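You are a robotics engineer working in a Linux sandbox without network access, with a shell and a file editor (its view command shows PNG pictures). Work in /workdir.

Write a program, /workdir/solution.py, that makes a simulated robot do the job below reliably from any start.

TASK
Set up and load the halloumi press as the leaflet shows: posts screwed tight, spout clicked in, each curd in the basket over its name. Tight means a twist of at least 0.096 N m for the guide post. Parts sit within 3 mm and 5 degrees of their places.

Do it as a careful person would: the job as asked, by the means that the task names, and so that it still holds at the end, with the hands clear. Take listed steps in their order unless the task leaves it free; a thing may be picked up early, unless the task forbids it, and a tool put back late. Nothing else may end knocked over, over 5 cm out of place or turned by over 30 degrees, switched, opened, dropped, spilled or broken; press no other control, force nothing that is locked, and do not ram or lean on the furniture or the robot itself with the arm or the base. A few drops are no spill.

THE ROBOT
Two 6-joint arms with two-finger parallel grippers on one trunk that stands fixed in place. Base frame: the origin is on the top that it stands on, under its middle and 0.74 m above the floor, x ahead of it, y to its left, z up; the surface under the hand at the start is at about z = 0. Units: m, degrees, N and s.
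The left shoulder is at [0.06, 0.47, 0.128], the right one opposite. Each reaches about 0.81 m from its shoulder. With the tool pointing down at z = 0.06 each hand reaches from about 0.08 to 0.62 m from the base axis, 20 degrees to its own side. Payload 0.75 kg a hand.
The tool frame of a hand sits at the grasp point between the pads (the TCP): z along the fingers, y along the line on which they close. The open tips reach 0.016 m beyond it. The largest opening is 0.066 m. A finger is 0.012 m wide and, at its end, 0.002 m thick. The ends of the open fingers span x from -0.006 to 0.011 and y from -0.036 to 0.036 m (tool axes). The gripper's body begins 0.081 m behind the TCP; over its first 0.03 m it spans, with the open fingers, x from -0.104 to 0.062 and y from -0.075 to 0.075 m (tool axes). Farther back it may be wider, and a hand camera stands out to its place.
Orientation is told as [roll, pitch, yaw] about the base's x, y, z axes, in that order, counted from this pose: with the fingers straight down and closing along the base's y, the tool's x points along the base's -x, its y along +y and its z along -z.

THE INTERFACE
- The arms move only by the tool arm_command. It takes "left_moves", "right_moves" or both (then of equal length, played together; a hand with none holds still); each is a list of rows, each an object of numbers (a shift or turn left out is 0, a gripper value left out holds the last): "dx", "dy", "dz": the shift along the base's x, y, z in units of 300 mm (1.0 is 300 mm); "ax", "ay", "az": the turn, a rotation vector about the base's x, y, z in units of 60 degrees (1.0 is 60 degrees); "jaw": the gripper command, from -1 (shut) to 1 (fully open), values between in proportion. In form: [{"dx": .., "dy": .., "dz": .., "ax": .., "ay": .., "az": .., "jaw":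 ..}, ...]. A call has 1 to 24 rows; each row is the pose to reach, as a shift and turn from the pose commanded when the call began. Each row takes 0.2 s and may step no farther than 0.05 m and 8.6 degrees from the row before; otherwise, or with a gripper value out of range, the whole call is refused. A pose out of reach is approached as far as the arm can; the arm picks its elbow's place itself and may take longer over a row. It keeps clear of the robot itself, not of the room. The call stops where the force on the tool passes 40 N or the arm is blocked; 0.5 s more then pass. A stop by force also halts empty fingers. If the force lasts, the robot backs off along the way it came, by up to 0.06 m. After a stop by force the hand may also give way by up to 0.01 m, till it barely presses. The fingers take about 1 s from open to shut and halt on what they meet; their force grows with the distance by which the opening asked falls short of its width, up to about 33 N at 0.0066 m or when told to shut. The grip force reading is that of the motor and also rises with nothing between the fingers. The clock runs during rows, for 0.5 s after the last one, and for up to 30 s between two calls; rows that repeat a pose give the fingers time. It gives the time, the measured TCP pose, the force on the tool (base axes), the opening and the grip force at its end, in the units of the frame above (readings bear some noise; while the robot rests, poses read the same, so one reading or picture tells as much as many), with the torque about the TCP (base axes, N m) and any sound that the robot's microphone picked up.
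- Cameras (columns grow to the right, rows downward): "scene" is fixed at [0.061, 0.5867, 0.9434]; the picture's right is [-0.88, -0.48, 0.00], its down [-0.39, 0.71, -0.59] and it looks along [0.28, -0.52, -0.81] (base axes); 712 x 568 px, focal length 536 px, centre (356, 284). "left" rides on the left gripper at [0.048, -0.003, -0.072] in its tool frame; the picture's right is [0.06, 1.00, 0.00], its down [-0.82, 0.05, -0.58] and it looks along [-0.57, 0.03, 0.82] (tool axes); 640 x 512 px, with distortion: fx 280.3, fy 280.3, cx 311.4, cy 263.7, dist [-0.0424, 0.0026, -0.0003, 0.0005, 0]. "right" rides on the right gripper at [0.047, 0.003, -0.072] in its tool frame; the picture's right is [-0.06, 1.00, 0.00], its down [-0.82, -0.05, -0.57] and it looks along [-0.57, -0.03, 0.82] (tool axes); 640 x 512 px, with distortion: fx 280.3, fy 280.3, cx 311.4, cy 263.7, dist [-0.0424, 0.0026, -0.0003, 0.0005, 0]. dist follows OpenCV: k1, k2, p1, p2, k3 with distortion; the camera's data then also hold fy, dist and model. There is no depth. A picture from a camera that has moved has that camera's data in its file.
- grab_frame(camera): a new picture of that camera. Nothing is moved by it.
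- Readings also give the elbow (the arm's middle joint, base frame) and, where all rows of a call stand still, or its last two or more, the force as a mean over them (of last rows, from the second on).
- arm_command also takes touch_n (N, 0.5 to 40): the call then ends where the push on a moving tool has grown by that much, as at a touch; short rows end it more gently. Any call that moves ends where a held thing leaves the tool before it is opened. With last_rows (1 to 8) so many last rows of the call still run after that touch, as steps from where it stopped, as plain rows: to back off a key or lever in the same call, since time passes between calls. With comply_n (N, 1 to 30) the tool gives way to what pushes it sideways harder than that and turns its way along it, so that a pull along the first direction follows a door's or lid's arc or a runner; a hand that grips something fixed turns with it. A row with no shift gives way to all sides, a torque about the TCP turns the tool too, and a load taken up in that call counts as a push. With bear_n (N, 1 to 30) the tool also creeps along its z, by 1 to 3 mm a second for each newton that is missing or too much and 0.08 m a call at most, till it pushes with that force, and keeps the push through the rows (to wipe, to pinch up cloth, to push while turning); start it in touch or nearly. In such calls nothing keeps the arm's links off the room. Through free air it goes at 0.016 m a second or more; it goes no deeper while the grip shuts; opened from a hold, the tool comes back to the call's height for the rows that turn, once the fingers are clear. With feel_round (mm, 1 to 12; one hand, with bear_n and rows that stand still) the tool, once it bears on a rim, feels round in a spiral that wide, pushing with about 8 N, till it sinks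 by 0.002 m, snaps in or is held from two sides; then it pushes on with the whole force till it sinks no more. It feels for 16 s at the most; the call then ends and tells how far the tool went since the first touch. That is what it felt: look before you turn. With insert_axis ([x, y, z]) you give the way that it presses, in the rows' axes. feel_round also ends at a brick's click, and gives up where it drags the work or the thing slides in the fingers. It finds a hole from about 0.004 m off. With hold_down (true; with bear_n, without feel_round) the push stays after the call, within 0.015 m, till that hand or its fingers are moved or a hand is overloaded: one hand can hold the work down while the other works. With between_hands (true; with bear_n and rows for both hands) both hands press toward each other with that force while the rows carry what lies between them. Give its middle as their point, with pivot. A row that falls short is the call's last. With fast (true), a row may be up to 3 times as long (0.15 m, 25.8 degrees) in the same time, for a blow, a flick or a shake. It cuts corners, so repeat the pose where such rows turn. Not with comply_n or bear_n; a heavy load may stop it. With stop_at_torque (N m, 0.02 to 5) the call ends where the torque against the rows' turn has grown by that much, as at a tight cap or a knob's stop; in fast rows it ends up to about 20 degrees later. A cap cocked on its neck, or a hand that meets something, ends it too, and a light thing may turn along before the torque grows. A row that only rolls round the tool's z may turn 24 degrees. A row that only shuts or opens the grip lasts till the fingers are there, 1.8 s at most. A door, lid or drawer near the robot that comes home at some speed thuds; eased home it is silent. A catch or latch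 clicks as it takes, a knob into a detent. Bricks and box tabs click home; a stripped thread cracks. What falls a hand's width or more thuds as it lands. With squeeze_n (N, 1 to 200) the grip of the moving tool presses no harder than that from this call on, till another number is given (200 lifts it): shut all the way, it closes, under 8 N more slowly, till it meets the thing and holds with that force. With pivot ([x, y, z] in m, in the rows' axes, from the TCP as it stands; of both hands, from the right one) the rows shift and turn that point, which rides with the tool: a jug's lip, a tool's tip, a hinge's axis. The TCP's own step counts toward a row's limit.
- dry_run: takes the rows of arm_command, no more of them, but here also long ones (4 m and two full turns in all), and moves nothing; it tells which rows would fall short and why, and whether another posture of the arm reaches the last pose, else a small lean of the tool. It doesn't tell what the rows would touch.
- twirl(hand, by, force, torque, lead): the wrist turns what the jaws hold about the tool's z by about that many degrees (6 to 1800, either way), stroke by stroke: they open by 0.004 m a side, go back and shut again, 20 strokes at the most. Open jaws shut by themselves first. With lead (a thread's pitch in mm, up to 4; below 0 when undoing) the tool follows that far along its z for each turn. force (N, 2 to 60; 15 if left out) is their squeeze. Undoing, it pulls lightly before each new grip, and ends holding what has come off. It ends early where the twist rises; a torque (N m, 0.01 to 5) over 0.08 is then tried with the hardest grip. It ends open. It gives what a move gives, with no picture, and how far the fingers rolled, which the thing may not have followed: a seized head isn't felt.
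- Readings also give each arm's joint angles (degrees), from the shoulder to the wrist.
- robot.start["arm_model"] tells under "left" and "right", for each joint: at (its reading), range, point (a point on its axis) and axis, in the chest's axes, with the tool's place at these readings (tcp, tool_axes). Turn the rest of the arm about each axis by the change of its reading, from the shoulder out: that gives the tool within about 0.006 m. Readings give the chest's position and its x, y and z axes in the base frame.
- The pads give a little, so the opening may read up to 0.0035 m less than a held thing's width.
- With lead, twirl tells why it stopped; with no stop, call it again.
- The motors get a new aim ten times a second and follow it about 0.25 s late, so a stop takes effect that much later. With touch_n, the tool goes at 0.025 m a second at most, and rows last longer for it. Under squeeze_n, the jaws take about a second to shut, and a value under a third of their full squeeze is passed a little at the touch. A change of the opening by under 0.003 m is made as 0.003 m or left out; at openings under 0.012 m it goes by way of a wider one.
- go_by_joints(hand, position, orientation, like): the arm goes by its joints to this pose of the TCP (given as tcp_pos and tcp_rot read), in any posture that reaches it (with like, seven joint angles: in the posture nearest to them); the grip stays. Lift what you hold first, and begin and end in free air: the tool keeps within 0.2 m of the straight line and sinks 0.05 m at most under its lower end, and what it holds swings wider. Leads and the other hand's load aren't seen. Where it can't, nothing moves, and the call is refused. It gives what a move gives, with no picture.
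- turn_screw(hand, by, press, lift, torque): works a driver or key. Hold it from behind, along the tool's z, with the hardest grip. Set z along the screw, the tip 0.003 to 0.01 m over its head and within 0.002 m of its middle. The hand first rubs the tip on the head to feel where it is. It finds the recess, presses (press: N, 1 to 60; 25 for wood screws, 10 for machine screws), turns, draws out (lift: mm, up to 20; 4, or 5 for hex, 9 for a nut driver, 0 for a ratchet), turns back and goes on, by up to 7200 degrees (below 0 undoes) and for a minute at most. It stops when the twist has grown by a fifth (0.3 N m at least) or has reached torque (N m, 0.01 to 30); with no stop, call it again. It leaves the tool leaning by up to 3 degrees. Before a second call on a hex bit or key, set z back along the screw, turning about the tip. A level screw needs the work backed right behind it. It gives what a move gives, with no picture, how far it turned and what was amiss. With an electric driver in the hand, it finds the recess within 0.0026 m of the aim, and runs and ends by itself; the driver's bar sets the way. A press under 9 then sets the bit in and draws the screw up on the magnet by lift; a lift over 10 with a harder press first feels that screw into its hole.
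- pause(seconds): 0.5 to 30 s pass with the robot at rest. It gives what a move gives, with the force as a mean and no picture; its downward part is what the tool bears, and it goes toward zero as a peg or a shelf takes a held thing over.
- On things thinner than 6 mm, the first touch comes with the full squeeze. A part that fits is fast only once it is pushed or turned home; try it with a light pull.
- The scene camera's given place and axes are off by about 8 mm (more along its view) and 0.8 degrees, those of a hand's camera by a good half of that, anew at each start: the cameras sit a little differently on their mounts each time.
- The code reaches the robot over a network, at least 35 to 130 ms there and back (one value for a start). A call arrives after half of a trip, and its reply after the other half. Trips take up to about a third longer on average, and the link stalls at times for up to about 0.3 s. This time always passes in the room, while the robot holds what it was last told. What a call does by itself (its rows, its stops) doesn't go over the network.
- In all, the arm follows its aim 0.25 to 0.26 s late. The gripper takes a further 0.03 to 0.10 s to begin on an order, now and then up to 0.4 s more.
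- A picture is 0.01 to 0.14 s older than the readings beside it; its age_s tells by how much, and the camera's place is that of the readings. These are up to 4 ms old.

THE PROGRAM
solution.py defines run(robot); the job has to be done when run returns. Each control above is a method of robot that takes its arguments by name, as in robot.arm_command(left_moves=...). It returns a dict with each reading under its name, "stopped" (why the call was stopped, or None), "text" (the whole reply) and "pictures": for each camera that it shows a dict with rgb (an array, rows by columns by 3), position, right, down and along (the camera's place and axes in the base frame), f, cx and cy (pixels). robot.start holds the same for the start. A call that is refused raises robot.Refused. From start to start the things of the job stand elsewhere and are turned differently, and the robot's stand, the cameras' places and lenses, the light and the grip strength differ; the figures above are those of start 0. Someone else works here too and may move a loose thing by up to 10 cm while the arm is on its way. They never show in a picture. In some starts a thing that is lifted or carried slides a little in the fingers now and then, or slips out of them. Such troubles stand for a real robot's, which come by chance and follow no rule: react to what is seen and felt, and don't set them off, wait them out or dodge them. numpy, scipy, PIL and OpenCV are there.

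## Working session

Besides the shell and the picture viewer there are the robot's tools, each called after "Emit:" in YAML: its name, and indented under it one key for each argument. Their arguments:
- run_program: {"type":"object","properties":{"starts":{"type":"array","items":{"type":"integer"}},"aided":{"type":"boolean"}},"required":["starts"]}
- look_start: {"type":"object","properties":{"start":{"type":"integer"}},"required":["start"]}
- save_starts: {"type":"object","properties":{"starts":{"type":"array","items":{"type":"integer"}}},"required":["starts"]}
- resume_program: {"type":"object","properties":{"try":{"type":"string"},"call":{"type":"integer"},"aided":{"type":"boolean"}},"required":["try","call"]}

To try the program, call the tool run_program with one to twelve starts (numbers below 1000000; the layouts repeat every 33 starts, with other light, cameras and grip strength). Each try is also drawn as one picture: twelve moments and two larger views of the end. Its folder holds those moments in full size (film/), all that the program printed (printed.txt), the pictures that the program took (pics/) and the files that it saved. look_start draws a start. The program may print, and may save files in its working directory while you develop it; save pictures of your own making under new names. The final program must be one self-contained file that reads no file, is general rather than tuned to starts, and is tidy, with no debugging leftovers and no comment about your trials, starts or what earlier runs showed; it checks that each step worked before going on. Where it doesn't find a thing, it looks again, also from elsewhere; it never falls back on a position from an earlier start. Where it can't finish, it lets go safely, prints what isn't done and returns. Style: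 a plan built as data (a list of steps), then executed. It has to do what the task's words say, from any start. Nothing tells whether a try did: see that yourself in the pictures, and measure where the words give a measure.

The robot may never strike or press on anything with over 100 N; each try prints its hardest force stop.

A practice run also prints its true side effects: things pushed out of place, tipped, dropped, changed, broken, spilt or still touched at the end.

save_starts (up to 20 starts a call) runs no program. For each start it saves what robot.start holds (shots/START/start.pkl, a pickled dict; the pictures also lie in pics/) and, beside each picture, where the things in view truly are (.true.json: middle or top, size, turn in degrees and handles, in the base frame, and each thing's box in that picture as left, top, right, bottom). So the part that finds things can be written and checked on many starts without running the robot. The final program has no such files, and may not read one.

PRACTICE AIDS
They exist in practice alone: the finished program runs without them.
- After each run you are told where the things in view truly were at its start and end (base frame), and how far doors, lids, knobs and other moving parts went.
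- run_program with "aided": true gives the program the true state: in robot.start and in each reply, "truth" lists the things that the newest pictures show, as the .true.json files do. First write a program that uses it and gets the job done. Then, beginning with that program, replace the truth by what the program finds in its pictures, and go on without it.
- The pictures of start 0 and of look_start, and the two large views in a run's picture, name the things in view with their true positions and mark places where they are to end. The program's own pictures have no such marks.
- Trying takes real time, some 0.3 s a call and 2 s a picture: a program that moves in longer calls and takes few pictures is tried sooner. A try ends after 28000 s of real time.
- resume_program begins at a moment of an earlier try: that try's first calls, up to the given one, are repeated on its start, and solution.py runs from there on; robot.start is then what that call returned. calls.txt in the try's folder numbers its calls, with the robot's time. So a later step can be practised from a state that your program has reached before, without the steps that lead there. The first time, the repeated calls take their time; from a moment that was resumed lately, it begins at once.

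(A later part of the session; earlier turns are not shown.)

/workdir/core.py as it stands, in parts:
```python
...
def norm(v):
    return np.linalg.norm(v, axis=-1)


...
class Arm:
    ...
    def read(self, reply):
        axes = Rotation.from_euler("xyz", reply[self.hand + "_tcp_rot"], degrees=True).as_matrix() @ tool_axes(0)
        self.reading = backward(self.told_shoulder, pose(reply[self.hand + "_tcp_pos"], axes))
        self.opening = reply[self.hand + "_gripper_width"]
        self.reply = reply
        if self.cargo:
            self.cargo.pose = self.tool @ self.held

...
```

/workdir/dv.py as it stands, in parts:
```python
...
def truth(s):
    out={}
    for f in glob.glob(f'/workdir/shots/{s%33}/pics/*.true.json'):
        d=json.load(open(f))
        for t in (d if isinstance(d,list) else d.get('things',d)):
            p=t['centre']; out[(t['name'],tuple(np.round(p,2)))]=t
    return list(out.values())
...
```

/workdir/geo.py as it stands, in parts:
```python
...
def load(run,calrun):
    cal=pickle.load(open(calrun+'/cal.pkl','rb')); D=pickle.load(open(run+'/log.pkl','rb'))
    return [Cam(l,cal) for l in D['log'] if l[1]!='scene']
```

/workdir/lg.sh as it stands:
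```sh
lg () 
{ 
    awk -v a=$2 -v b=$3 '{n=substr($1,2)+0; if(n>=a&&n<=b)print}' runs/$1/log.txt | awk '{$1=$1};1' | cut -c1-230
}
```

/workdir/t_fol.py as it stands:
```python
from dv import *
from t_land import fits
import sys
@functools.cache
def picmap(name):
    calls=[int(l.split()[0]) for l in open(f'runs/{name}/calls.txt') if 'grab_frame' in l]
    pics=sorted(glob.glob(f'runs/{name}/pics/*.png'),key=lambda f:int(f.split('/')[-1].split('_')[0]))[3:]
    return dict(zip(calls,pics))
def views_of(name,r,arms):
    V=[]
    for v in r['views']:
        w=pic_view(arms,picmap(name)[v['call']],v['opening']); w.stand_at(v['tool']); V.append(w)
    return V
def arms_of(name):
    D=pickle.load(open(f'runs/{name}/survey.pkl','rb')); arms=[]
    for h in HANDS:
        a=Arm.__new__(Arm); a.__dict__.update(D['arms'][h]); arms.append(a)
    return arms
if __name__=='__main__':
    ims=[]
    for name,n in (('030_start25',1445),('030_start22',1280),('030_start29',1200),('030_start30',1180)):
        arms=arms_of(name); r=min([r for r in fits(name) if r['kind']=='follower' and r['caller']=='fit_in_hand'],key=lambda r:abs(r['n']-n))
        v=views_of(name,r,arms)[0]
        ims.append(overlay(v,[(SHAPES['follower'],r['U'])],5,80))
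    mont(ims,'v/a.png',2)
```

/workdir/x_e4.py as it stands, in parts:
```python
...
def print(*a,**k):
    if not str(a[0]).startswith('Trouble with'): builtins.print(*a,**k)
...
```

```bash
cd /workdir && grep -h "DROP\|stray\|find_again\|TROUBLE" runs/040_start228/log.txt | tail -42 | cut -c1-120; echo; grep -h "DROP\|stray\|find_again\|TROUBLE" runs/040_start211/log.txt | sed -n '/DROP curd \[481/,$p' | head -14 | cut -c1-120; cat src/c_sight.py
```

```text
[326] TROUBLE step 0 the left arm was stopped: stopped in row 6 (left hand): the held thing left the tool; the commanded
[339]   -- find_again post
[364]     stray post reach 0.20 merit 0.89 [  59.9 -125.4   13.2] lean 94
[378]     stray post reach 0.10 merit 0.72 [  59.9 -125.8   12.6] lean 94
[840] DROP basket [342. 134. 172.] lean 1
[841] TROUBLE step 5 dropped
[851]   -- find_again basket
[875]     stray basket reach 0.20 merit 1.06 [366.1 109.9  19. ] lean 1
[896]     stray basket reach 0.07 merit 1.01 [366.3 109.5  18.8] lean 1
[1050] DROP curd [467. 142. 168.] lean 0
[1051] TROUBLE step 8 dropped
[1061]   -- find_again curd
[1086]     stray curd reach 0.20 merit 0.42 [417.1  -9.7  28.7] lean 80
[1108]     stray curd reach 0.07 merit 0.37 [402.2  -7.   19.5] lean 89
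[1130]     stray curd reach 0.20 merit 0.50 [562.3 226.7  40.5] lean 22
[1146]     stray curd reach 0.07 merit 0.21 [516.7 194.7 115.8] lean 86
[1170]     stray curd reach 0.20 merit 0.65 [ 534.3 -144.8   29. ] lean 92
[1187]     stray curd reach 0.07 merit 0.37 [577.2 -87.7  37.5] lean 61
[1206]     stray curd reach 0.20 merit 0.18 [532.4 228.5 117.4] lean 44
[1236]     stray curd reach 0.20 merit 0.38 [ 559.3 -185.1   28.2] lean 161
[1251]     stray curd reach 0.07 merit 0.27 [ 561.  -212.4   24.7] lean 81
[1267]     stray curd reach 0.20 merit 0.46 [208.4 383.6  33.9] lean 27
[1280]     stray curd reach 0.07 merit 0.42 [208.5 385.6  29.4] lean 20
[1294]     stray curd reach 0.20 merit 0.45 [239.3 415.1  34. ] lean 62
[1305]     stray curd reach 0.07 merit 0.45 [210.1 377.5  24. ] lean 43
[1324]     stray curd reach 0.20 merit 0.44 [ 266.  -178.5   24.5] lean 80
[1342]     stray curd reach 0.07 merit 0.29 [ 274.6 -177.    19.2] lean 92
[1365]     stray curd reach 0.20 merit 0.35 [516.2 344.2  26.6] lean 101
[1383]     stray curd reach 0.20 merit 0.40 [ 583.6 -143.6   35.7] lean 8
[1399]     stray curd reach 0.07 merit 0.32 [ 600.9 -152.9   41. ] lean 52
[1417]     stray curd reach 0.20 merit 0.37 [ 601.8 -147.7   34.9] lean 20
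[1433]     stray curd reach 0.07 merit 0.33 [ 608.5 -141.2   30.5] lean 7
[1455]     stray curd reach 0.20 merit 0.51 [209.9 387.6  27.6] lean 175
[1471]     stray curd reach 0.07 merit 0.44 [210.  386.9  31. ] lean 173
[1490]     stray curd reach 0.20 merit 0.38 [ 269.  -180.3   20.2] lean 77
[1508]     stray curd reach 0.07 merit 0.31 [ 276.9 -171.4   29.5] lean 73
[1530]     stray curd reach 0.20 merit 0.50 [ 291.9 -668.8   20.1] lean 90
[1543]     stray curd reach 0.07 merit 0.34 [ 242.6 -698.    27. ] lean 178
[1561]     stray curd reach 0.20 merit 0.36 [ 613.  -668.2   27.9] lean 101
[1574]     stray curd reach 0.07 merit 0.41 [ 567.2 -666.2   24.3] lean 74
[1597]     stray curd reach 0.20 merit 0.42 [  53.3 -596.7   16.8] lean 85
[1608]     stray curd reach 0.07 merit 0.34 [  88.8 -627.6   25.8] lean 9

[1218] DROP curd [481. -22. 291.] lean 10
[1219] TROUBLE step 9 dropped
[1238]   -- find_again curd
[1271]     stray curd reach 0.20 merit 0.31 [493.   48.2 107. ] lean 2
[1298]     stray curd reach 0.20 merit 0.56 [574.6  99.1  34.9] lean 44
[1314]     stray curd reach 0.07 merit 0.29 [520.3 136.7 107.1] lean 82
[1339]     stray curd reach 0.20 merit 0.33 [496.2  37.2 110.6] lean 162
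[1354]     stray curd reach 0.20 merit 0.15 [ 580.8 -174.4   37.1] lean 21
[1374]     stray curd reach 0.20 merit 0.34 [463.7 157.6 121.9] lean 35
[1391]     stray curd reach 0.20 merit 0.07 [ 478.1 -362.    36. ] lean 8
[1417]     stray curd reach 0.20 merit 0.19 [493.7 233.1 114.3] lean 99
[1439]     stray curd reach 0.20 merit 0.19 [ 263.8 -158.2   26.9] lean 96
[1462]     stray curd reach 0.20 merit 0.16 [ -28.8 -424.8   32. ] lean 82
[1478]     stray curd reach 0.20 merit 0.20 [348.1 101.6  42.3] lean 21
# ------------------------------------------------------- pictures and fitting

OPPONENT = np.array([[0.3, 0.5, 0.2], [1.2, -1.2, 0.0], [0.5, 0.5, -1.0]], np.float32)
TINT = np.array([[0.3, 0.5, 0.2], [1, -1, 0], [0, 1, -1]], np.float32)
NEAR_PLANE = 0.01


@dataclass(eq=False)
class Thing:
    kind: str
    pose: np.ndarray
    flavour: str = ""
    placed: bool = False
    lost: bool = False

    @property
    def shape(self):
        return SHAPES[self.kind]

    @property
    def centre(self):
        return apply(self.pose, self.shape.centre)

    @property
    def marks(self):
        """A few points spread over it."""
        return apply(self.pose, self.shape.skin[::40])

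    @property
    def turns(self):
        """Whether a turn about the upright changes its look."""
        return self.kind in ("beam", "spout") or abs(self.pose[2, 2]) < 0.95

    @property
    def tipped(self):
        return bool(lean(self.pose) > 30 * DEG)


class Assembly:
    """The edges and triangles of things that move as one, in the frame of the first."""

    def __init__(self, things):
        parts = [(thing.shape, inverse(things[0].pose) @ thing.pose) for thing in things]
        self.points = np.concatenate([apply(T, shape.points) for shape, T in parts])
        self.triangles = np.concatenate([apply(T, shape.triangles) for shape, T in parts])
        self.tangents = np.concatenate([shape.tangents @ T[:3, :3].T for shape, T in parts])
        self.normals = np.concatenate([shape.normals @ T[:3, :3].T for shape, T in parts])
        self.crease = np.concatenate([shape.crease for shape, _ in parts])
        self.rough = np.concatenate([shape.rough for shape, _ in parts])
        self.centre = things[0].shape.centre
        self.radius = norm(self.points - self.centre).max()


class View:
    """One picture of a hand's camera. Its place follows the arm's present calibration."""

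    def __init__(self, arm, picture, told_pose):
        self.arm, self.told_pose, self.opening, self.rgb = arm, told_pose, arm.opening, picture["rgb"]
        self.focal = np.array([picture["f"], picture.get("fy", picture["f"])])
        self.centre = np.array([picture["cx"], picture["cy"]])
        self.dist = np.array(picture.get("dist", np.zeros(5)), float)
        self.size = np.array(self.rgb.shape[1::-1])
        self.colour = cv2.GaussianBlur(self.rgb.astype(np.float32), (0, 0), 0.6) @ OPPONENT.T
        self.locate()

    def locate(self):
        self.reading = backward(self.arm.told_shoulder, self.told_pose @ inverse(self.arm.told_mount))
        self.stand_at(self.arm.tool_at(self.reading + self.arm.offsets))

    def stand_at(self, tool):
        self.tool, self.pose = tool, tool @ self.arm.mount
        self.eye = self.pose[:3, 3]

    def project(self, points):
        local = (points - self.eye) @ self.pose[:3, :3]
        flat = local[..., :2] / np.maximum(local[..., 2:], 1e-3)
        x, y = np.moveaxis(flat.clip(-2.2, 2.2), -1, 0)
        r = x * x + y * y
        k1, k2, p1, p2, k3 = self.dist
        gain = 1 + r * (k1 + r * (k2 + r * k3))
        return np.stack([x * gain + 2 * p1 * x * y + p2 * (r + 2 * x * x),
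                         y * gain + 2 * p2 * x * y + p1 * (r + 2 * y * y)], -1) * self.focal + self.centre

    def undistort(self, pixels):
        K = np.array([[self.focal[0], 0, self.centre[0]], [0, self.focal[1], self.centre[1]], [0, 0, 1]])
        return cv2.undistortPoints(np.asarray(pixels, float).reshape(-1, 1, 2), K, self.dist)[:, 0]

    def inside(self, pixels, border=4):
        return ((pixels > border) & (pixels < self.size - 1 - border)).all(-1)

    def sample(self, pixels, image=None):
        image = self.colour if image is None else image
        return cv2.remap(image, pixels.astype(np.float32), None, cv2.INTER_LINEAR, borderMode=cv2.BORDER_REPLICATE)

    def finger_poses(self):
        return {side: self.tool @ pose((0, side * self.opening / 2, 0)) for side in FINGERS}

    def clear_mask(self):
        """1 where the fingers don't cover the picture."""
        mask = np.ones(self.rgb.shape[:2], np.uint8)
        for side, T in self.finger_poses().items():
            for loft in FINGERS[side].lofts:
                cv2.fillConvexPoly(mask, cv2.convexHull(self.project(apply(T, loft)).astype(np.int32)), 0)
        return cv2.erode(mask, np.ones((7, 7), np.uint8))

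    def shows(self, points):
        """The pixels of a grid of points, and whether each lies in the picture, clear of the fingers."""
        pixels = self.project(points)
        ahead = (points - self.eye) @ self.pose[:3, 2] > NEAR_PLANE
        return pixels, ahead & self.inside(pixels) & (self.sample(pixels, self.clear_mask()) > 0)

    def tint(self, pixels):
        """Lightness, redness and yellowness, against those of the table top."""
        return np.log(self.sample(pixels, self.rgb).astype(np.float32) + 10) @ TINT.T - self.arm.table_tint

    def hidden(self, points, bodies):
        """Which points lie behind one of the bodies, given as (shape, pose)."""
        rays = points - self.eye
        reach = norm(rays)
        rays = rays / reach[:, None]
        hidden = np.zeros(len(points), bool)
        for shape, T in bodies:
            middle = apply(T, shape.centre) - self.eye
            along = (rays @ middle).clip(0, reach)
            near = np.flatnonzero(norm(middle - rays * along[:, None]) < shape.radius)
            if len(near):
                corners = apply(T, shape.triangles) - self.eye
                sides = np.cross(corners, np.roll(corners, -1, 1))
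                volume = (sides[:, 0] * corners[:, 2]).sum(1)
                sides, volume = sides[volume < 0], volume[volume < 0]
                share = (rays[near] @ sides.reshape(-1, 3).T).reshape(len(near), -1, 3)
                hit = (share <= 0).all(2) & (share.sum(2) * (reach[near, None] - MM) < volume)
                hidden[near] |= hit.any(1)
        return hidden

    def outline(self, shape, T, others=(), most=400):
        """Indices of the shape's edge samples that this picture should show."""
        facing = np.einsum("nkd,nd->nk", shape.normals, apply(inverse(T), self.eye) - shape.points) > 0
        index = np.flatnonzero((facing[:, 0] != facing[:, 1]) | (shape.crease & facing.any(1)))
        points = apply(T, shape.points[index])
        index = index[self.inside(self.project(points)) & ((points - self.eye) @ self.pose[:3, 2] > NEAR_PLANE)]
        index = index[::1 + len(index) // (2 * most)]
        bodies = [(shape, T), *[(FINGERS[s], F) for s, F in self.finger_poses().items()],
                  *[(other.shape, other.pose) for other in others]]
        return index[~self.hidden(apply(T, shape.points[index]), bodies)]

    def across(self, points, tangents):
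        """Pixels of edge samples, the edges' normals there, and pixels moved along these per metre."""
        pixels = self.project(points)
        slopes = np.stack([self.project(points + 1e-4 * axis) - pixels for axis in np.eye(3)], -1) / 1e-4
        normals = unit(np.einsum("nkd,nd->nk", slopes, tangents))[:, ::-1] * [1, -1]
        return pixels, normals, np.einsum("nk,nkd->nd", normals, slopes)

    def edge_strength(self, pixels, normals, reach):
        """Edge contrast, in 0..1, at half-pixel steps from -reach to reach across each edge."""
        steps = np.arange(-2 * reach - 2, 2 * reach + 3) / 2
        line = pixels[:, None] + normals[:, None] * steps[:, None]
        along = normals[:, None, ::-1] * [1.2, -1.2]
        profile = (self.sample(line - along) + self.sample(line) + self.sample(line + along)) / 3
        slope = norm(profile[:, 3:-1] - profile[:, 1:-3]) / (profile[:, 2:-2, 0] + 30)
        return slope / (slope + 0.06)

    def find_edges(self, pixels, normals, reach):
        """The offset of the nearest clear edge across each sample, and its contrast."""
        strength = self.edge_strength(pixels, normals, reach)
        left, mid, right = strength[:, :-2], strength[:, 1:-1], strength[:, 2:]
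        offsets = np.arange(1 - 2 * reach, 2 * reach) / 2
        merit = ((mid >= left) & (mid > right)) * mid ** 2 * np.exp(-(offsets / reach) ** 2)
        pick = np.arange(len(pixels)), merit.argmax(1)
        fine = (left - right)[pick] / np.minimum(4 * (left - 2 * mid + right)[pick], -1e-6)
        return offsets[pick[1]] + fine.clip(-0.25, 0.25), mid[pick] * (merit[pick] > 0)


def lattice(play, radius, most=6000):
    """Evenly spaced twists from minus to plus each column of play, and the step between them at that radius."""
    sizes, step = norm(play[:3].T) + radius * norm(play[3:].T), 0.8 * MM
    while np.prod(2 * np.rint(sizes / step) + 1) > most:
        step *= 1.1
    steps = [np.arange(-n, n + 1) / max(n, 1) for n in np.rint(sizes / step)]
    return np.stack(np.meshgrid(*steps), -1).reshape(-1, 6) @ play.T, step


def search(shape, T, views, play, others):
    """The nudge of T, within the play, that lays the most edges on edges in the pictures."""
    twists, step = lattice(play, 0.6 * shape.radius)
    scores = np.zeros(len(twists))
    for view in views:
        index = view.outline(shape, T, others, 120)
        if len(index) < 10:
            continue
        points = apply(T, shape.points[index])
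        pixels, normals, slopes = view.across(points, shape.tangents[index] @ T[:3, :3].T)
        moves = twists @ np.c_[slopes, np.cross(points - T[:3, 3], slopes)].T
        reach = int(min(np.abs(moves).max(), 60)) + 2
        width = 1 + 2 * int(np.median(norm(slopes) * (step / 2 + shape.rough[index])))
        strength = cv2.blur(cv2.dilate(view.edge_strength(pixels, normals, reach), np.ones((1, width))), (width + 2, 1))
        steps = np.rint(2 * (moves + reach)).astype(int).clip(0, 4 * reach)
        scores += strength[np.arange(len(index)), steps].sum(1)
    return nudged(T, twists[scores.argmax()])


def refine(shape, T, views, prior, doubt, others):
    """Least-squares fit of the pose to the pictures' edges, starting from T.

    The columns of doubt are the twists by which the prior pose may be off.
    Gives the pose and the share of the expected edges that were found there.
    """
    stiffness = np.linalg.inv(doubt @ doubt.T + 1e-12 * np.eye(6))
    for round_, reach in enumerate((4, 3, 2, 2)):
        if round_ % 2 == 0:
            outlines = [view.outline(shape, T, others) for view in views]
        if sum(map(len, outlines)) < 15:
            return T, 0.0
        samples = []
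        for view, index in zip(views, outlines):
            if len(index):
                points = apply(T, shape.points[index])
                pixels, normals, slopes = view.across(points, shape.tangents[index] @ T[:3, :3].T)
                stray = shape.rough[index] * norm(slopes)
                samples.append((np.c_[slopes, np.cross(points - T[:3, 3], slopes)], stray,
                                *view.find_edges(pixels, normals, reach + round(np.median(stray)))))
        rows, stray, offsets, contrast = map(np.concatenate, zip(*samples))
        step, error = np.zeros(6), twist_between(T, prior)
        for _ in range(4):
            miss = offsets - rows @ step
            weight = contrast ** 2 / (1 + 4 * stray ** 2) / (1 + (miss / (0.3 * reach + 2 * stray)) ** 2) ** 2
            step = np.linalg.solve((rows.T * weight) @ rows + stiffness,
                                   (rows.T * weight) @ offsets + stiffness @ error)
        T = nudged(T, step)
        found = float(np.mean((np.abs(miss) < np.hypot(1, 1.5 * stray)) * np.clip(contrast / 0.4, 0, 1) ** 2))
    return T, found


def best_fit(shape, T, views, doubt, plays, others):
    """The fit within the doubt round T, or one within a wider play where that comes out clearly better."""
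    best = refine(shape, T, views, T, doubt, others)
    for play in plays:
        wider = refine(shape, search(shape, T, views, play, others), views, T, np.c_[doubt, play / 3], others)
        if wider[1] > best[1] + 0.04:
            best = wider
    return best


def spread_of(x=0.0, y=0.0, z=0.0, roll=0.0, pitch=0.0, yaw=0.0, axes=np.eye(3), pivot=np.zeros(3)):
    """Twists, as columns, of so many millimetres along the axes and degrees about them, round the pivot."""
    twists = np.block([[axes, np.cross(pivot, axes.T).T], [np.zeros((3, 3)), axes]])
    return twists * np.r_[np.array([x, y, z]) * MM, np.array([roll, pitch, yaw]) * DEG]
```

```bash
cd /workdir && cat t_aft.py; grep -n "=== STEP 1[2-8]\|PLACE\|DROP\|TROUBLE" runs/040_start219/log.txt | sed -n '/STEP 12/,$p' | cut -d: -f2- | cut -c1-130; python3 - <<'EOF'
import pickle,numpy as np
f=open('runs/040_start219/truth.pkl','rb'); last={}
while True:
    try: n,step,T=pickle.load(f)
    except EOFError: break
    if step is None or step<15: continue
    P=sorted([tuple(np.round(np.array(t['centre'])*1e3).astype(int).tolist()) for t in T if 'follower' in t['name'] and t['centre'][2]>.14],key=lambda p:p[1])
    for p in P:
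        k=round(p[1]/66)
        if last.get(k)!=p: print(n,step,'follower',p); last[k]=p
    for t in T:
        if 'beam' in t['name'] or 'board' in t['name']:
            p=(tuple(np.round(np.array(t['centre'])*1e3).astype(int).tolist()),t.get('turn_deg',t.get('turn')))
            if last.get(t['name'])!=p and (p[0][2]>150 or 'board' in t['name']): print(n,step,t['name'],p); last[t['name']]=p
EOF
```

```text
from t_fol import *
import re
# followers against the board in each measure() of the last steps
for name in sys.argv[1:]:
    arms=arms_of(name); F=fits(name); print(name)
    first=min(r['n'] for r in F if r['kind']=='follower' and r['caller']=='measure')
    for r in F:
        if r['caller']=='measure' and r['kind'] in('beam','weight'):
            V=views_of(name,r,arms); others=[Thing(k,T) for k,T in r['others']]+[Thing(r['kind'],r['U'])]
            board=[o for o in others if o.kind=='board'][0]; out=[]
            for y in RING_Y:
                P=board.pose@pose(np.array([0,y,133.7])*MM)
                f=min([o for o in others if o.kind=='follower'],key=lambda o:norm(o.pose[:3,3]-P[:3,3]))
                rest=[o for o in others if o is not f]
                n=sum(len(v.outline(SHAPES['follower'],P,rest)) for v in V)
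                T,found=best_fit(SHAPES['follower'],P,V,spread_of(1.5,1.5,.3,.2,.2,.1),[spread_of(5,5)],rest)
                out.append('%s>%s %.2f n%3d'%((inverse(P)@f.pose)[:2,3]*1e3,(inverse(P)@T)[:2,3]*1e3,found,n))
            print(' ',r['n'],r['kind'],' | '.join(out))
[1893] === STEP 12 follower
[1903]     PLACE curd [-0.  -0.7  0.1  0.  -0.1 -0. ] misfit 0.23 board [495.5 -37.9] -4.68
[1944]     PLACE follower [-0.9 -0.1  0.3 -0.1  0.1  0. ] misfit 0.33 board [495.4 -39. ] -4.48
[1944] === STEP 13 follower
[1956]     PLACE curd [-0.7  0.2  0.1 -0.1 -0.  -0. ] misfit 0.24 board [495.4 -38.3] -4.60
[1998]     PLACE follower [-0.5  0.9  0.4 -0.2  0.1 -0. ] misfit 0.38 board [495.5 -38.5] -4.64
[1998] === STEP 14 follower
[2011]     PLACE curd [-0.9  0.3  0.6 -0.1 -0.2 -0. ] misfit 0.37 board [495.1 -38.6] -4.66
[2068]     PLACE follower [-1.  -0.3  0.9 -0.1  0.1 -0. ] misfit 0.47 board [495.1 -38.4] -4.69
[2068] === STEP 15 follower
[2082]     PLACE curd [-0.2 -0.6  0.5 -0.3 -0.1  0. ] misfit 0.28 board [495.1 -37.4] -4.61
[2128]     PLACE follower [-0.4  0.2  1.  -0.1 -0.   0. ] misfit 0.37 board [495.7 -37.1] -4.71
[2128] === STEP 16 beam
[2138]     PLACE follower [-0.8  0.   0.3 -0.2  0.1  0. ] misfit 0.29 board [495.3 -39. ] -4.46
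[2151]     PLACE follower [-0.5  0.8  0.5 -0.1  0.2  0. ] misfit 0.34 board [495.4 -38.5] -4.52
[2163]     PLACE follower [-1.  -0.3  1.3 -0.   0.1 -0. ] misfit 0.55 board [495.5 -38.2] -4.59
[2174]     PLACE follower [-0.5  0.3  0.9 -0.1  0.   0. ] misfit 0.35 board [495.6 -38.7] -4.72
[2260]     PLACE beam [-1.7 -0.4  0.6 -0.3 -0.3  0. ] misfit 0.61 board [495.  -38.2] -4.75
[2260] === STEP 17 weight
[2271]     PLACE beam [-1.6 -0.2  0.9 -0.2 -0.3 -0. ] misfit 0.63 board [495.  -38.7] -4.64
[2309]     PLACE weight [-1.4 -0.6  0.7 -0.2 -0.3 -0. ] misfit 0.55 board [494.6 -39. ] -4.44
[2309] === STEP 18 weight
[2319]     PLACE beam [-1.5 -0.1  0.8 -0.3 -0.4 -0. ] misfit 0.56 board [495.1 -39. ] -4.51
[2364]     PLACE weight [-1.1  0.3  1.5 -0.1 -0.3  0. ] misfit 0.62 board [494.9 -38.1] -4.57
[2381]     PLACE cup [ 0.2  1.  -0.2 -0.1 -0.   0. ] misfit 0.33 board [495.7 -38.6] -4.44
[2400]     PLACE spout [ 0.1 -0.2  0.2 -0.1  0.1  0.4] misfit 0.09 board [495.2 -36.5] -4.50
2069 15 follower (495, -65, 148)
2069 15 follower (499, 2, 148)
2069 15 follower (503, 67, 148)
2069 15 draining board ((458, -29, 48), None)
2098 15 follower (396, 71, 150)
2099 15 follower (492, -132, 250)
2099 15 follower (503, 67, 148)
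2100 15 follower (470, -119, 214)
2101 15 follower (492, -132, 163)
2103 15 follower (491, -130, 153)
2104 15 follower (491, -130, 152)
2105 15 follower (491, -131, 148)
2106 15 follower (491, -130, 148)
2191 16 press beam ((403, -36, 259), None)
2192 16 press beam ((500, -32, 252), None)
2193 16 press beam ((500, -31, 252), None)
2194 16 press beam ((499, -32, 239), None)
2195 16 press beam ((499, -32, 241), None)
2196 16 press beam ((499, -31, 244), None)
2197 16 press beam ((500, -32, 243), None)
2198 16 press beam ((499, -32, 244), None)
2199 16 press beam ((499, -32, 239), None)
2200 16 press beam ((498, -31, 234), None)
2201 16 press beam ((498, -32, 236), None)
2202 16 press beam ((498, -31, 232), None)
2203 16 press beam ((498, -33, 232), None)
2204 16 press beam ((497, -32, 227), None)
2205 16 press beam ((498, -31, 221), None)
2206 16 press beam ((498, -32, 223), None)
2207 16 press beam ((498, -32, 218), None)
2208 16 press beam ((498, -31, 213), None)
2209 16 press beam ((497, -31, 213), None)
2210 16 press beam ((497, -32, 213), None)
2211 16 press beam ((497, -32, 209), None)
2212 16 press beam ((497, -31, 204), None)
2213 16 press beam ((497, -32, 203), None)
2214 16 press beam ((497, -32, 199), None)
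2216 16 press beam ((496, -32, 195), None)
2217 16 follower (491, -131, 148)
2217 16 press beam ((497, -32, 191), None)
2218 16 press beam ((498, -31, 191), None)
2219 16 press beam ((498, -32, 191), None)
2220 16 follower (495, -64, 148)
2220 16 press beam ((498, -31, 191), None)
2221 16 follower (490, -131, 148)
2221 16 follower (494, -64, 148)
2221 16 press beam ((498, -32, 248), None)
2223 16 press beam ((498, -32, 241), None)
2224 16 press beam ((498, -32, 242), None)
2225 16 press beam ((499, -32, 243), None)
2226 16 press beam ((498, -33, 238), None)
2227 16 press beam ((498, -32, 239), None)
2228 16 press beam ((498, -33, 233), None)
2229 16 press beam ((498, -33, 236), None)
2230 16 press beam ((498, -32, 230), None)
2231 16 press beam ((497, -32, 226), None)
2232 16 press beam ((498, -32, 224), None)
2233 16 press beam ((497, -32, 218), None)
2234 16 press beam ((498, -31, 219), None)
2236 16 press beam ((497, -32, 213), None)
2237 16 press beam ((497, -31, 214), None)
2238 16 press beam ((497, -32, 214), None)
2239 16 press beam ((498, -32, 212), None)
2240 16 press beam ((496, -32, 207), None)
2241 16 press beam ((498, -32, 207), None)
2242 16 press beam ((498, -32, 201), None)
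2243 16 press beam ((497, -32, 197), None)
2244 16 press beam ((497, -32, 194), None)
2245 16 follower (503, 68, 148)
2245 16 press beam ((498, -31, 190), None)
2246 16 follower (489, -131, 148)
2246 16 follower (493, -65, 148)
2246 16 follower (498, 2, 148)
2246 16 follower (502, 67, 148)
2246 16 press beam ((497, -32, 191), None)
2247 16 follower (489, -132, 148)
2247 16 follower (494, -65, 148)
2247 16 press beam ((498, -32, 190), None)
2248 16 follower (488, -132, 148)
2248 16 follower (493, -65, 148)
2248 16 follower (497, 2, 148)
2248 16 press beam ((497, -32, 191), None)
2249 16 follower (489, -132, 148)
2250 16 press beam ((497, -32, 190), None)
2296 17 follower (488, -132, 148)
2349 18 press beam ((496, -32, 190), None)
2350 18 press beam ((497, -32, 190), None)
2353 18 follower (489, -132, 148)
2355 18 follower (498, 2, 148)
2356 18 follower (497, 2, 148)
```

```bash
cd /workdir && . ./lg.sh; lg 040_start219 2175 2252 | cut -c1-330; python3 - <<'EOF'
import pickle
f=open('runs/040_start219/truth.pkl','rb'); n,s,T=pickle.load(f); print(T[0])
EOF
```

```text
[2180] sight beam found 0.96 moved [-1.2 4.1 -0.4 -0. -0. 0. ]
[2180] merit 0.90
[2182] settle [1.6 0.3 0. ] -> [0.2 0.5 0.6 0.3 0.4 0.2] in 1
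[2183] sight beam found 0.98 moved [-0.3 0.1 0.6 -0. -0. -0. ]
[2183] merit 0.90
[2185] settle [ 0.8 0.7 -1.5] -> [ 0.1 -0.5 0.1 -0.1 -0.1 0. ] in 1
[2186] grip w 10.9 f 32.8 F [ 0.3 1.7 -0.7] M [-0.22, -0.07, -0.06]
[2188] fit_in_hand beam found 0.96 moved [ 0.4 0.2 0.4 0.1 -0.2 -0.1]
[2188] clarity 14.1
[2193] fit_in_hand beam found 0.99 moved [-0.1 0.2 0.3 -0. -0. 0. ]
[2193] bring board found 0.92 moved [-0.9 1.2 -1.1 0. -0. 0.1]
[2198] settle [-1.5 -0.5 -9.4] -> [-0. 0.2 -1.6 0.1 -0.1 0. ] in 5
[2220] lower to 0: 6.1 lateral [ 0. -0.7 0.7 -1. 0.7 0. 0.7 -0.9 0.6 0.5 0.6 0.3 0.3 -1.3 0.5 -0.3 0.2 -0.6 -0.1 -0.9 1. -1.1 1.1 0.1 0.6 -0.1 -0.3 -1.4 0.5 -0.1 1. 0.3 0.4 -0.5 0.8 0.2 0.2
[2222] fit_in_hand beam found 0.99 moved [ 4.4 0.1 4. -0.4 1.5 -0.6]
[2222] bring board found 0.84 moved [-0.8 1.4 -0.7 -0. -0. 0.1]
[2225] settle [ 1.7 0.3 -4.9] -> [-0.2 0.1 -0.4 0. 0.1 0. ] in 3
[2248] lower to 0: 2.7 lateral [ 0.8 1.2 -0.2 -0. 0.7 1. 0. 0.8 0.1 -0.2 0.7 0.1 0.1 0.4 1.2 0. 0.7 -1.5 0.6 -0.5 1.3 0.6 0.9 -1.3 1.3 0.2 -0.1 -0. 2. 0.3 0.1 0.3 0.2 0. 0.6 0.4 0.4
{'name': 'draining board', 'centre': [0.459, -0.028, 0.048], 'size': [0.36, 0.199, 0.096], 'yaw': -93.0, 'tilt': 0, 'foot_top_z': [0.0, 0.096]}
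```

```bash
cd /workdir && cat > t_rat.py <<'EOF'
# true follower offsets from their places before the beam, after it and at the end; calls of the beam in contact
import pickle,glob,sys,numpy as np,os,re
R=np.array([99,33,-33,-99.])
def load(f):
    f=open(f,'rb')
    while True:
        try: yield pickle.load(f)
        except EOFError: return
ALL=[]
for d in sorted(sum([glob.glob(a) for a in sys.argv[1:]],[])):
    if not os.path.exists(d+'/truth.pkl'): continue
    L=[r for r in load(d+'/truth.pkl') if r[1] is not None and r[1]>=16]
    if not L or max(r[1] for r in L)<18: continue
    g=lambda T,k,z:[np.array(t['centre'])*1e3 for t in T if k in t['name'] and abs(t['centre'][2]*1e3-z)<2.5]
    def frame(rows):
        b=[t for r in rows for t in r[2] if 'board' in t['name']]; h=np.radians(np.mean([t['yaw'] for t in b])+90)
        c=np.mean([t['centre'][:2] for t in b],0)*1e3
        M=np.array([[np.cos(h),-np.sin(h)],[np.sin(h),np.cos(h)]]); o=c+M@[39.75,0]
        P=np.array([M.T@(p[:2]-o) for r in rows for p in g(r[2],'basket',103)+g(r[2],'curd',111)]); 
        k=np.abs(P[:,1:]-R).argmin(1); m=np.array([P[k==i].mean(0) for i in range(4) if (k==i).any()])
        h-=np.clip(np.polyfit(m[:,1],m[:,0],1)[0],-.0087,.0087)
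        M=np.array([[np.cos(h),-np.sin(h)],[np.sin(h),np.cos(h)]]); return M,c+M@[39.75,0]
    def offs(rows):
        M,o=frame(rows); P=np.array([M.T@(p[:2]-o) for r in rows for p in g(r[2],'follower',148)]); k=np.abs(P[:,1:]-R).argmin(1)
        return np.array([P[k==i].mean(0)-[0,R[i]] if (k==i).any() else [np.nan]*2 for i in range(4)])
    touch=[r[0] for r in L if r[1]==16 and any('beam' in t['name'] and .188<t['centre'][2]<.1915 for t in r[2])]
    log=open(d+'/log.txt').read(); s=log[log.index('=== STEP 16'):log.index('=== STEP 17')]
    low=re.findall(r'\[(\d+)\] +lower to 0: (\S+)',s); n=int(low[-1][0])
    A=offs([r for r in L if r[0]<touch[0]]); B=offs([r for r in L if r[1]==16 and r[0]>n+2]); C=offs([r for r in L if r[0]>L[-1][0]-12])
    nn=lambda X:np.linalg.norm(X,axis=1)
    ALL.append([np.nanmax(nn(X)) for X in (A,B,C,B-A,C-B)])
    print(d[5:],'max off before %.1f after %.1f end %.1f | moved by beam %.1f by weights %.1f'%tuple(ALL[-1]),'| contact calls',sum(t<=n for t in touch),'ends',[x[1] for x in low],'pinch',re.findall(r'beam .*tilt (\S+) pinch (\[.*?\])',s)[-1])
print('mean',np.mean(ALL,0).round(2),'max',np.max(ALL,0).round(1),len(ALL))
EOF
python3 t_rat.py 'runs/03[3-8]_*' 'runs/040_*' 2>&1 | cut -c1-210
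```

```text
Traceback (most recent call last):
  File "/workdir/t_rat.py", line 27, in <module>
    log=open(d+'/log.txt').read(); s=log[log.index('=== STEP 16'):log.index('=== STEP 17')]
                                         ~~~~~~~~~^^^^^^^^^^^^^^^
ValueError: substring not found
```

```bash
cd /workdir && sed -i "s/    log=open(d+'\/log.txt').read(); s=/    log=open(d+'\/log.txt').read()\n    if '=== STEP 16' not in log or not touch: continue\n    s=/" t_rat.py && python3 t_rat.py 'runs/03[3-8]_*' 'runs/040_*' 2>&1 | cut -c1-210
```

```text
033_start74 max off before 1.4 after 0.9 end 0.9 | moved by beam 1.4 by weights 1.1 | contact calls 2 ends ['0.2'] pinch ('32/32', '[  0. -66.  38.]')
033_start75 max off before 1.1 after 1.1 end 1.1 | moved by beam 1.0 by weights 1.0 | contact calls 6 ends ['4.0'] pinch ('32/32', '[ 0. 66. 38.]')
033_start76 max off before 0.9 after 1.2 end 1.3 | moved by beam 0.9 by weights 0.9 | contact calls 3 ends ['1.1'] pinch ('24/24', '[  0. -66.  38.]')
033_start80 max off before 1.6 after 2.2 end 1.6 | moved by beam 1.4 by weights 1.4 | contact calls 2 ends ['-0.2'] pinch ('24/24', '[  0. -66.  38.]')
033_start81 max off before 2.2 after 1.8 end 1.8 | moved by beam 1.0 by weights 1.0 | contact calls 1 ends ['-0.3'] pinch ('24/24', '[  0. -66.  38.]')
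034_start104 max off before 1.4 after 0.7 end 0.7 | moved by beam 1.4 by weights 0.8 | contact calls 4 ends ['0.9'] pinch ('32/32', '[ 0. 66. 38.]')
034_start107 max off before 0.8 after 0.8 end 2.0 | moved by beam 0.0 by weights 1.4 | contact calls 1 ends ['0.6'] pinch ('31/32', '[  0. -66.  38.]')
034_start111 max off before 2.7 after 2.7 end 2.7 | moved by beam 1.0 by weights 1.0 | contact calls 3 ends ['0.7'] pinch ('32/32', '[  0. -66.  38.]')
034_start112 max off before 0.9 after 0.8 end 1.0 | moved by beam 1.0 by weights 1.2 | contact calls 2 ends ['0.1'] pinch ('32/32', '[  0. -66.  38.]')
034_start113 max off before 1.4 after 1.4 end 1.4 | moved by beam 0.0 by weights 0.0 | contact calls 2 ends ['0.3'] pinch ('24/24', '[  0. -66.  38.]')
034_start86 max off before 1.3 after 2.1 end 1.9 | moved by beam 1.5 by weights 1.3 | contact calls 5 ends ['1.0'] pinch ('24/24', '[ 0. 66. 38.]')
034_start87 max off before 0.8 after 1.2 end 2.5 | moved by beam 1.4 by weights 2.9 | contact calls 5 ends ['4.1'] pinch ('32/32', '[  0. -66.  38.]')
034_start91 max off before 2.8 after 2.8 end 1.9 | moved by beam 1.3 by weights 1.4 | contact calls 5 ends ['0.4'] pinch ('32/32', '[  0. -66.  38.]')
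034_start94 max off before 1.8 after 1.9 end 1.7 | moved by beam 1.0 by weights 1.0 | contact calls 4 ends ['0.6'] pinch ('24/24', '[  0. -66.  38.]')
034_start98 max off before 1.6 after 2.4 end 2.4 | moved by beam 1.4 by weights 1.0 | contact calls 2 ends ['0.6'] pinch ('8/8', '[  0. -66.  38.]')
035_start104 max off before 2.3 after 3.0 end 2.9 | moved by beam 2.8 by weights 1.1 | contact calls 2 ends ['0.5'] pinch ('24/24', '[ 0. 66. 38.]')
035_start109 max off before 1.3 after 1.6 end 2.0 | moved by beam 1.0 by weights 1.4 | contact calls 5 ends ['1.3'] pinch ('24/24', '[  0. -66.  38.]')
035_start113 max off before 1.4 after 2.5 end 2.4 | moved by beam 2.0 by weights 1.0 | contact calls 1 ends ['-0.1'] pinch ('24/24', '[  0. -66.  38.]')
035_start123 max off before 1.3 after 1.3 end 1.3 | moved by beam 1.4 by weights 1.0 | contact calls 2 ends ['0.4'] pinch ('32/32', '[ 0. 66. 38.]')
035_start127 max off before 0.9 after 1.6 end 0.9 | moved by beam 1.0 by weights 1.0 | contact calls 2 ends ['0.5'] pinch ('24/24', '[  0. -66.  38.]')
035_start130 max off before 1.2 after 1.3 end 1.2 | moved by beam 1.4 by weights 0.2 | contact calls 4 ends ['1.0'] pinch ('32/32', '[  0. -66.  38.]')
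035_start131 max off before 1.3 after 2.0 end 1.6 | moved by beam 1.0 by weights 1.0 | contact calls 4 ends ['0.7'] pinch ('8/8', '[  0. -66.  38.]')
035_start132 max off before 1.6 after 2.4 end 2.3 | moved by beam 1.1 by weights 1.3 | contact calls 3 ends ['0.9'] pinch ('16/16', '[ 0. 66. 38.]')
035_start140 max off before 1.1 after 2.5 end 2.5 | moved by beam 1.4 by weights 0.1 | contact calls 3 ends ['0.4'] pinch ('32/32', '[  0. -66.  38.]')
035_start144 max off before 1.8 after 1.8 end 1.8 | moved by beam 1.4 by weights 0.2 | contact calls 2 ends ['0.6'] pinch ('32/32', '[  0. -66.  38.]')
035_start83 max off before 1.1 after 1.1 end 1.1 | moved by beam 1.0 by weights 0.0 | contact calls 1 ends ['-0.3'] pinch ('32/32', '[ 0. 66. 38.]')
036_start167 max off before 1.1 after 1.2 end 2.0 | moved by beam 1.8 by weights 1.4 | contact calls 2 ends ['0.5'] pinch ('24/24', '[ 0. 66. 38.]')
036_start168 max off before 2.0 after 2.0 end 1.4 | moved by beam 0.0 by weights 1.0 | contact calls 1 ends ['-0.3'] pinch ('16/16', '[ 0.  0. 12.]')
036_start169 max off before 1.0 after 1.2 end 1.4 | moved by beam 1.4 by weights 1.0 | contact calls 5 ends ['0.8'] pinch ('24/24', '[  0. -66.  38.]')
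036_start171 max off before 1.6 after 1.6 end 1.6 | moved by beam 0.0 by weights 1.0 | contact calls 1 ends ['-0.1'] pinch ('32/32', '[ -0. -66.  38.]')
036_start172 max off before 1.3 after 1.3 end 1.3 | moved by beam 0.0 by weights 0.0 | contact calls 1 ends ['0.2'] pinch ('16/16', '[ 0. 40. 12.]')
036_start176 max off before 0.7 after 0.7 end 1.1 | moved by beam 0.2 by weights 1.3 | contact calls 1 ends ['0.6'] pinch ('16/16', '[ 0.  0. 12.]')
036_start183 max off before 1.2 after 1.1 end 1.2 | moved by beam 1.0 by weights 1.0 | contact calls 2 ends ['0.5'] pinch ('24/24', '[ 0. 66. 38.]')
036_start184 max off before 1.5 after 1.5 end 2.3 | moved by beam 0.0 by weights 1.0 | contact calls 1 ends ['0.3'] pinch ('16/16', '[  0. -40.  12.]')
036_start187 max off before 1.2 after 1.4 end 1.0 | moved by beam 1.0 by weights 1.5 | contact calls 3 ends ['0.5'] pinch ('32/32', '[ 0. 66. 38.]')
036_start188 max off before 2.4 after 1.5 end 2.5 | moved by beam 1.4 by weights 1.8 | contact calls 4 ends ['1.0'] pinch ('16/16', '[  0. -66.  38.]')
036_start191 max off before 1.3 after 2.8 end 2.8 | moved by beam 2.2 by weights 0.0 | contact calls 5 ends ['1.3'] pinch ('24/24', '[ 0. 66. 38.]')
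038_start203 max off before 0.9 after 1.6 end 1.6 | moved by beam 1.0 by weights 1.0 | contact calls 1 ends ['0.3'] pinch ('32/32', '[ 0. 66. 38.]')
038_start207 max off before 1.5 after 2.3 end 2.0 | moved by beam 1.0 by weights 1.4 | contact calls 1 ends ['0.5'] pinch ('32/32', '[ 0. 66. 38.]')
038_start211 max off before 1.1 after 1.9 end 1.9 | moved by beam 1.0 by weights 1.0 | contact calls 1 ends ['0.4'] pinch ('24/24', '[ 0. 66. 38.]')
038_start219 max off before 1.4 after 1.6 end 1.6 | moved by beam 1.1 by weights 1.0 | contact calls 4 ends ['1.1'] pinch ('32/32', '[  0. -66.  38.]')
038_start223 max off before 1.5 after 1.5 end 1.9 | moved by beam 1.0 by weights 1.4 | contact calls 1 ends ['0.6'] pinch ('24/24', '[  0. -66.  38.]')
038_start225 max off before 2.0 after 2.0 end 1.8 | moved by beam 0.0 by weights 1.0 | contact calls 1 ends ['0.1'] pinch ('16/16', '[ 0. 40. 12.]')
038_start230 max off before 1.2 after 1.2 end 1.3 | moved by beam 1.0 by weights 1.4 | contact calls 1 ends ['0.3'] pinch ('8/8', '[  0. -66.  38.]')
040_start203 max off before 1.2 after 1.0 end 1.4 | moved by beam 1.4 by weights 1.0 | contact calls 1 ends ['0.7'] pinch ('24/24', '[ 0. 66. 38.]')
040_start207 max off before 1.5 after 2.3 end 2.9 | moved by beam 1.0 by weights 2.8 | contact calls 1 ends ['0.2'] pinch ('32/32', '[ 0. 66. 38.]')
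040_start213 max off before 1.4 after 1.6 end 1.9 | moved by beam 1.5 by weights 1.4 | contact calls 2 ends ['0.7'] pinch ('24/24', '[  0. -66.  38.]')
040_start218 max off before 1.3 after 1.9 end 1.6 | moved by beam 3.0 by weights 1.4 | contact calls 3 ends ['0.3'] pinch ('24/24', '[ 0. 66. 38.]')
040_start219 max off before 1.1 after 3.5 end 3.5 | moved by beam 2.8 by weights 0.0 | contact calls 8 ends ['6.1', '2.7'] pinch ('32/32', '[  0. -66.  38.]')
040_start223 max off before 1.8 after 1.4 end 1.4 | moved by beam 1.4 by weights 0.2 | contact calls 4 ends ['1.5'] pinch ('32/32', '[  0. -66.  38.]')
040_start225 max off before 0.7 after 0.7 end 0.7 | moved by beam 0.0 by weights 1.0 | contact calls 1 ends ['-0.9'] pinch ('16/16', '[ 0. 40. 12.]')
040_start227 max off before 1.4 after 1.4 end 1.5 | moved by beam 1.0 by weights 1.0 | contact calls 6 ends ['1.3'] pinch ('24/24', '[ 0. 66. 38.]')
mean [1.41 1.68 1.74 1.13 1.03] max [2.8 3.5 3.5 3.  2.9] 52
```

```bash
cd /workdir && cmp solution.py final_039.py && echo same && wc -l solution.py src/*.py && diff -rq src src_040; cat build.py | head -60
```

```text
same
  2113 solution.py
   145 src/a_base.py
   139 src/b_shapes.py
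   249 src/c_sight.py
   199 src/d_arm.py
   117 src/e_calibration.py
   275 src/f_finding.py
   369 src/g_planning.py
   636 src/h_workshop.py
  4242 total
import glob,sys
src=''.join(open(f).read() for f in sorted(glob.glob('/workdir/src/*.py'))).rstrip()+'\n'
open('/workdir/core.py','w').write(src)
if len(sys.argv)>1:
    extra=''.join('\n\n'+open(f).read() for f in sys.argv[1:] if f!='final')
    open('/workdir/solution.py','w').write(src+extra)
```

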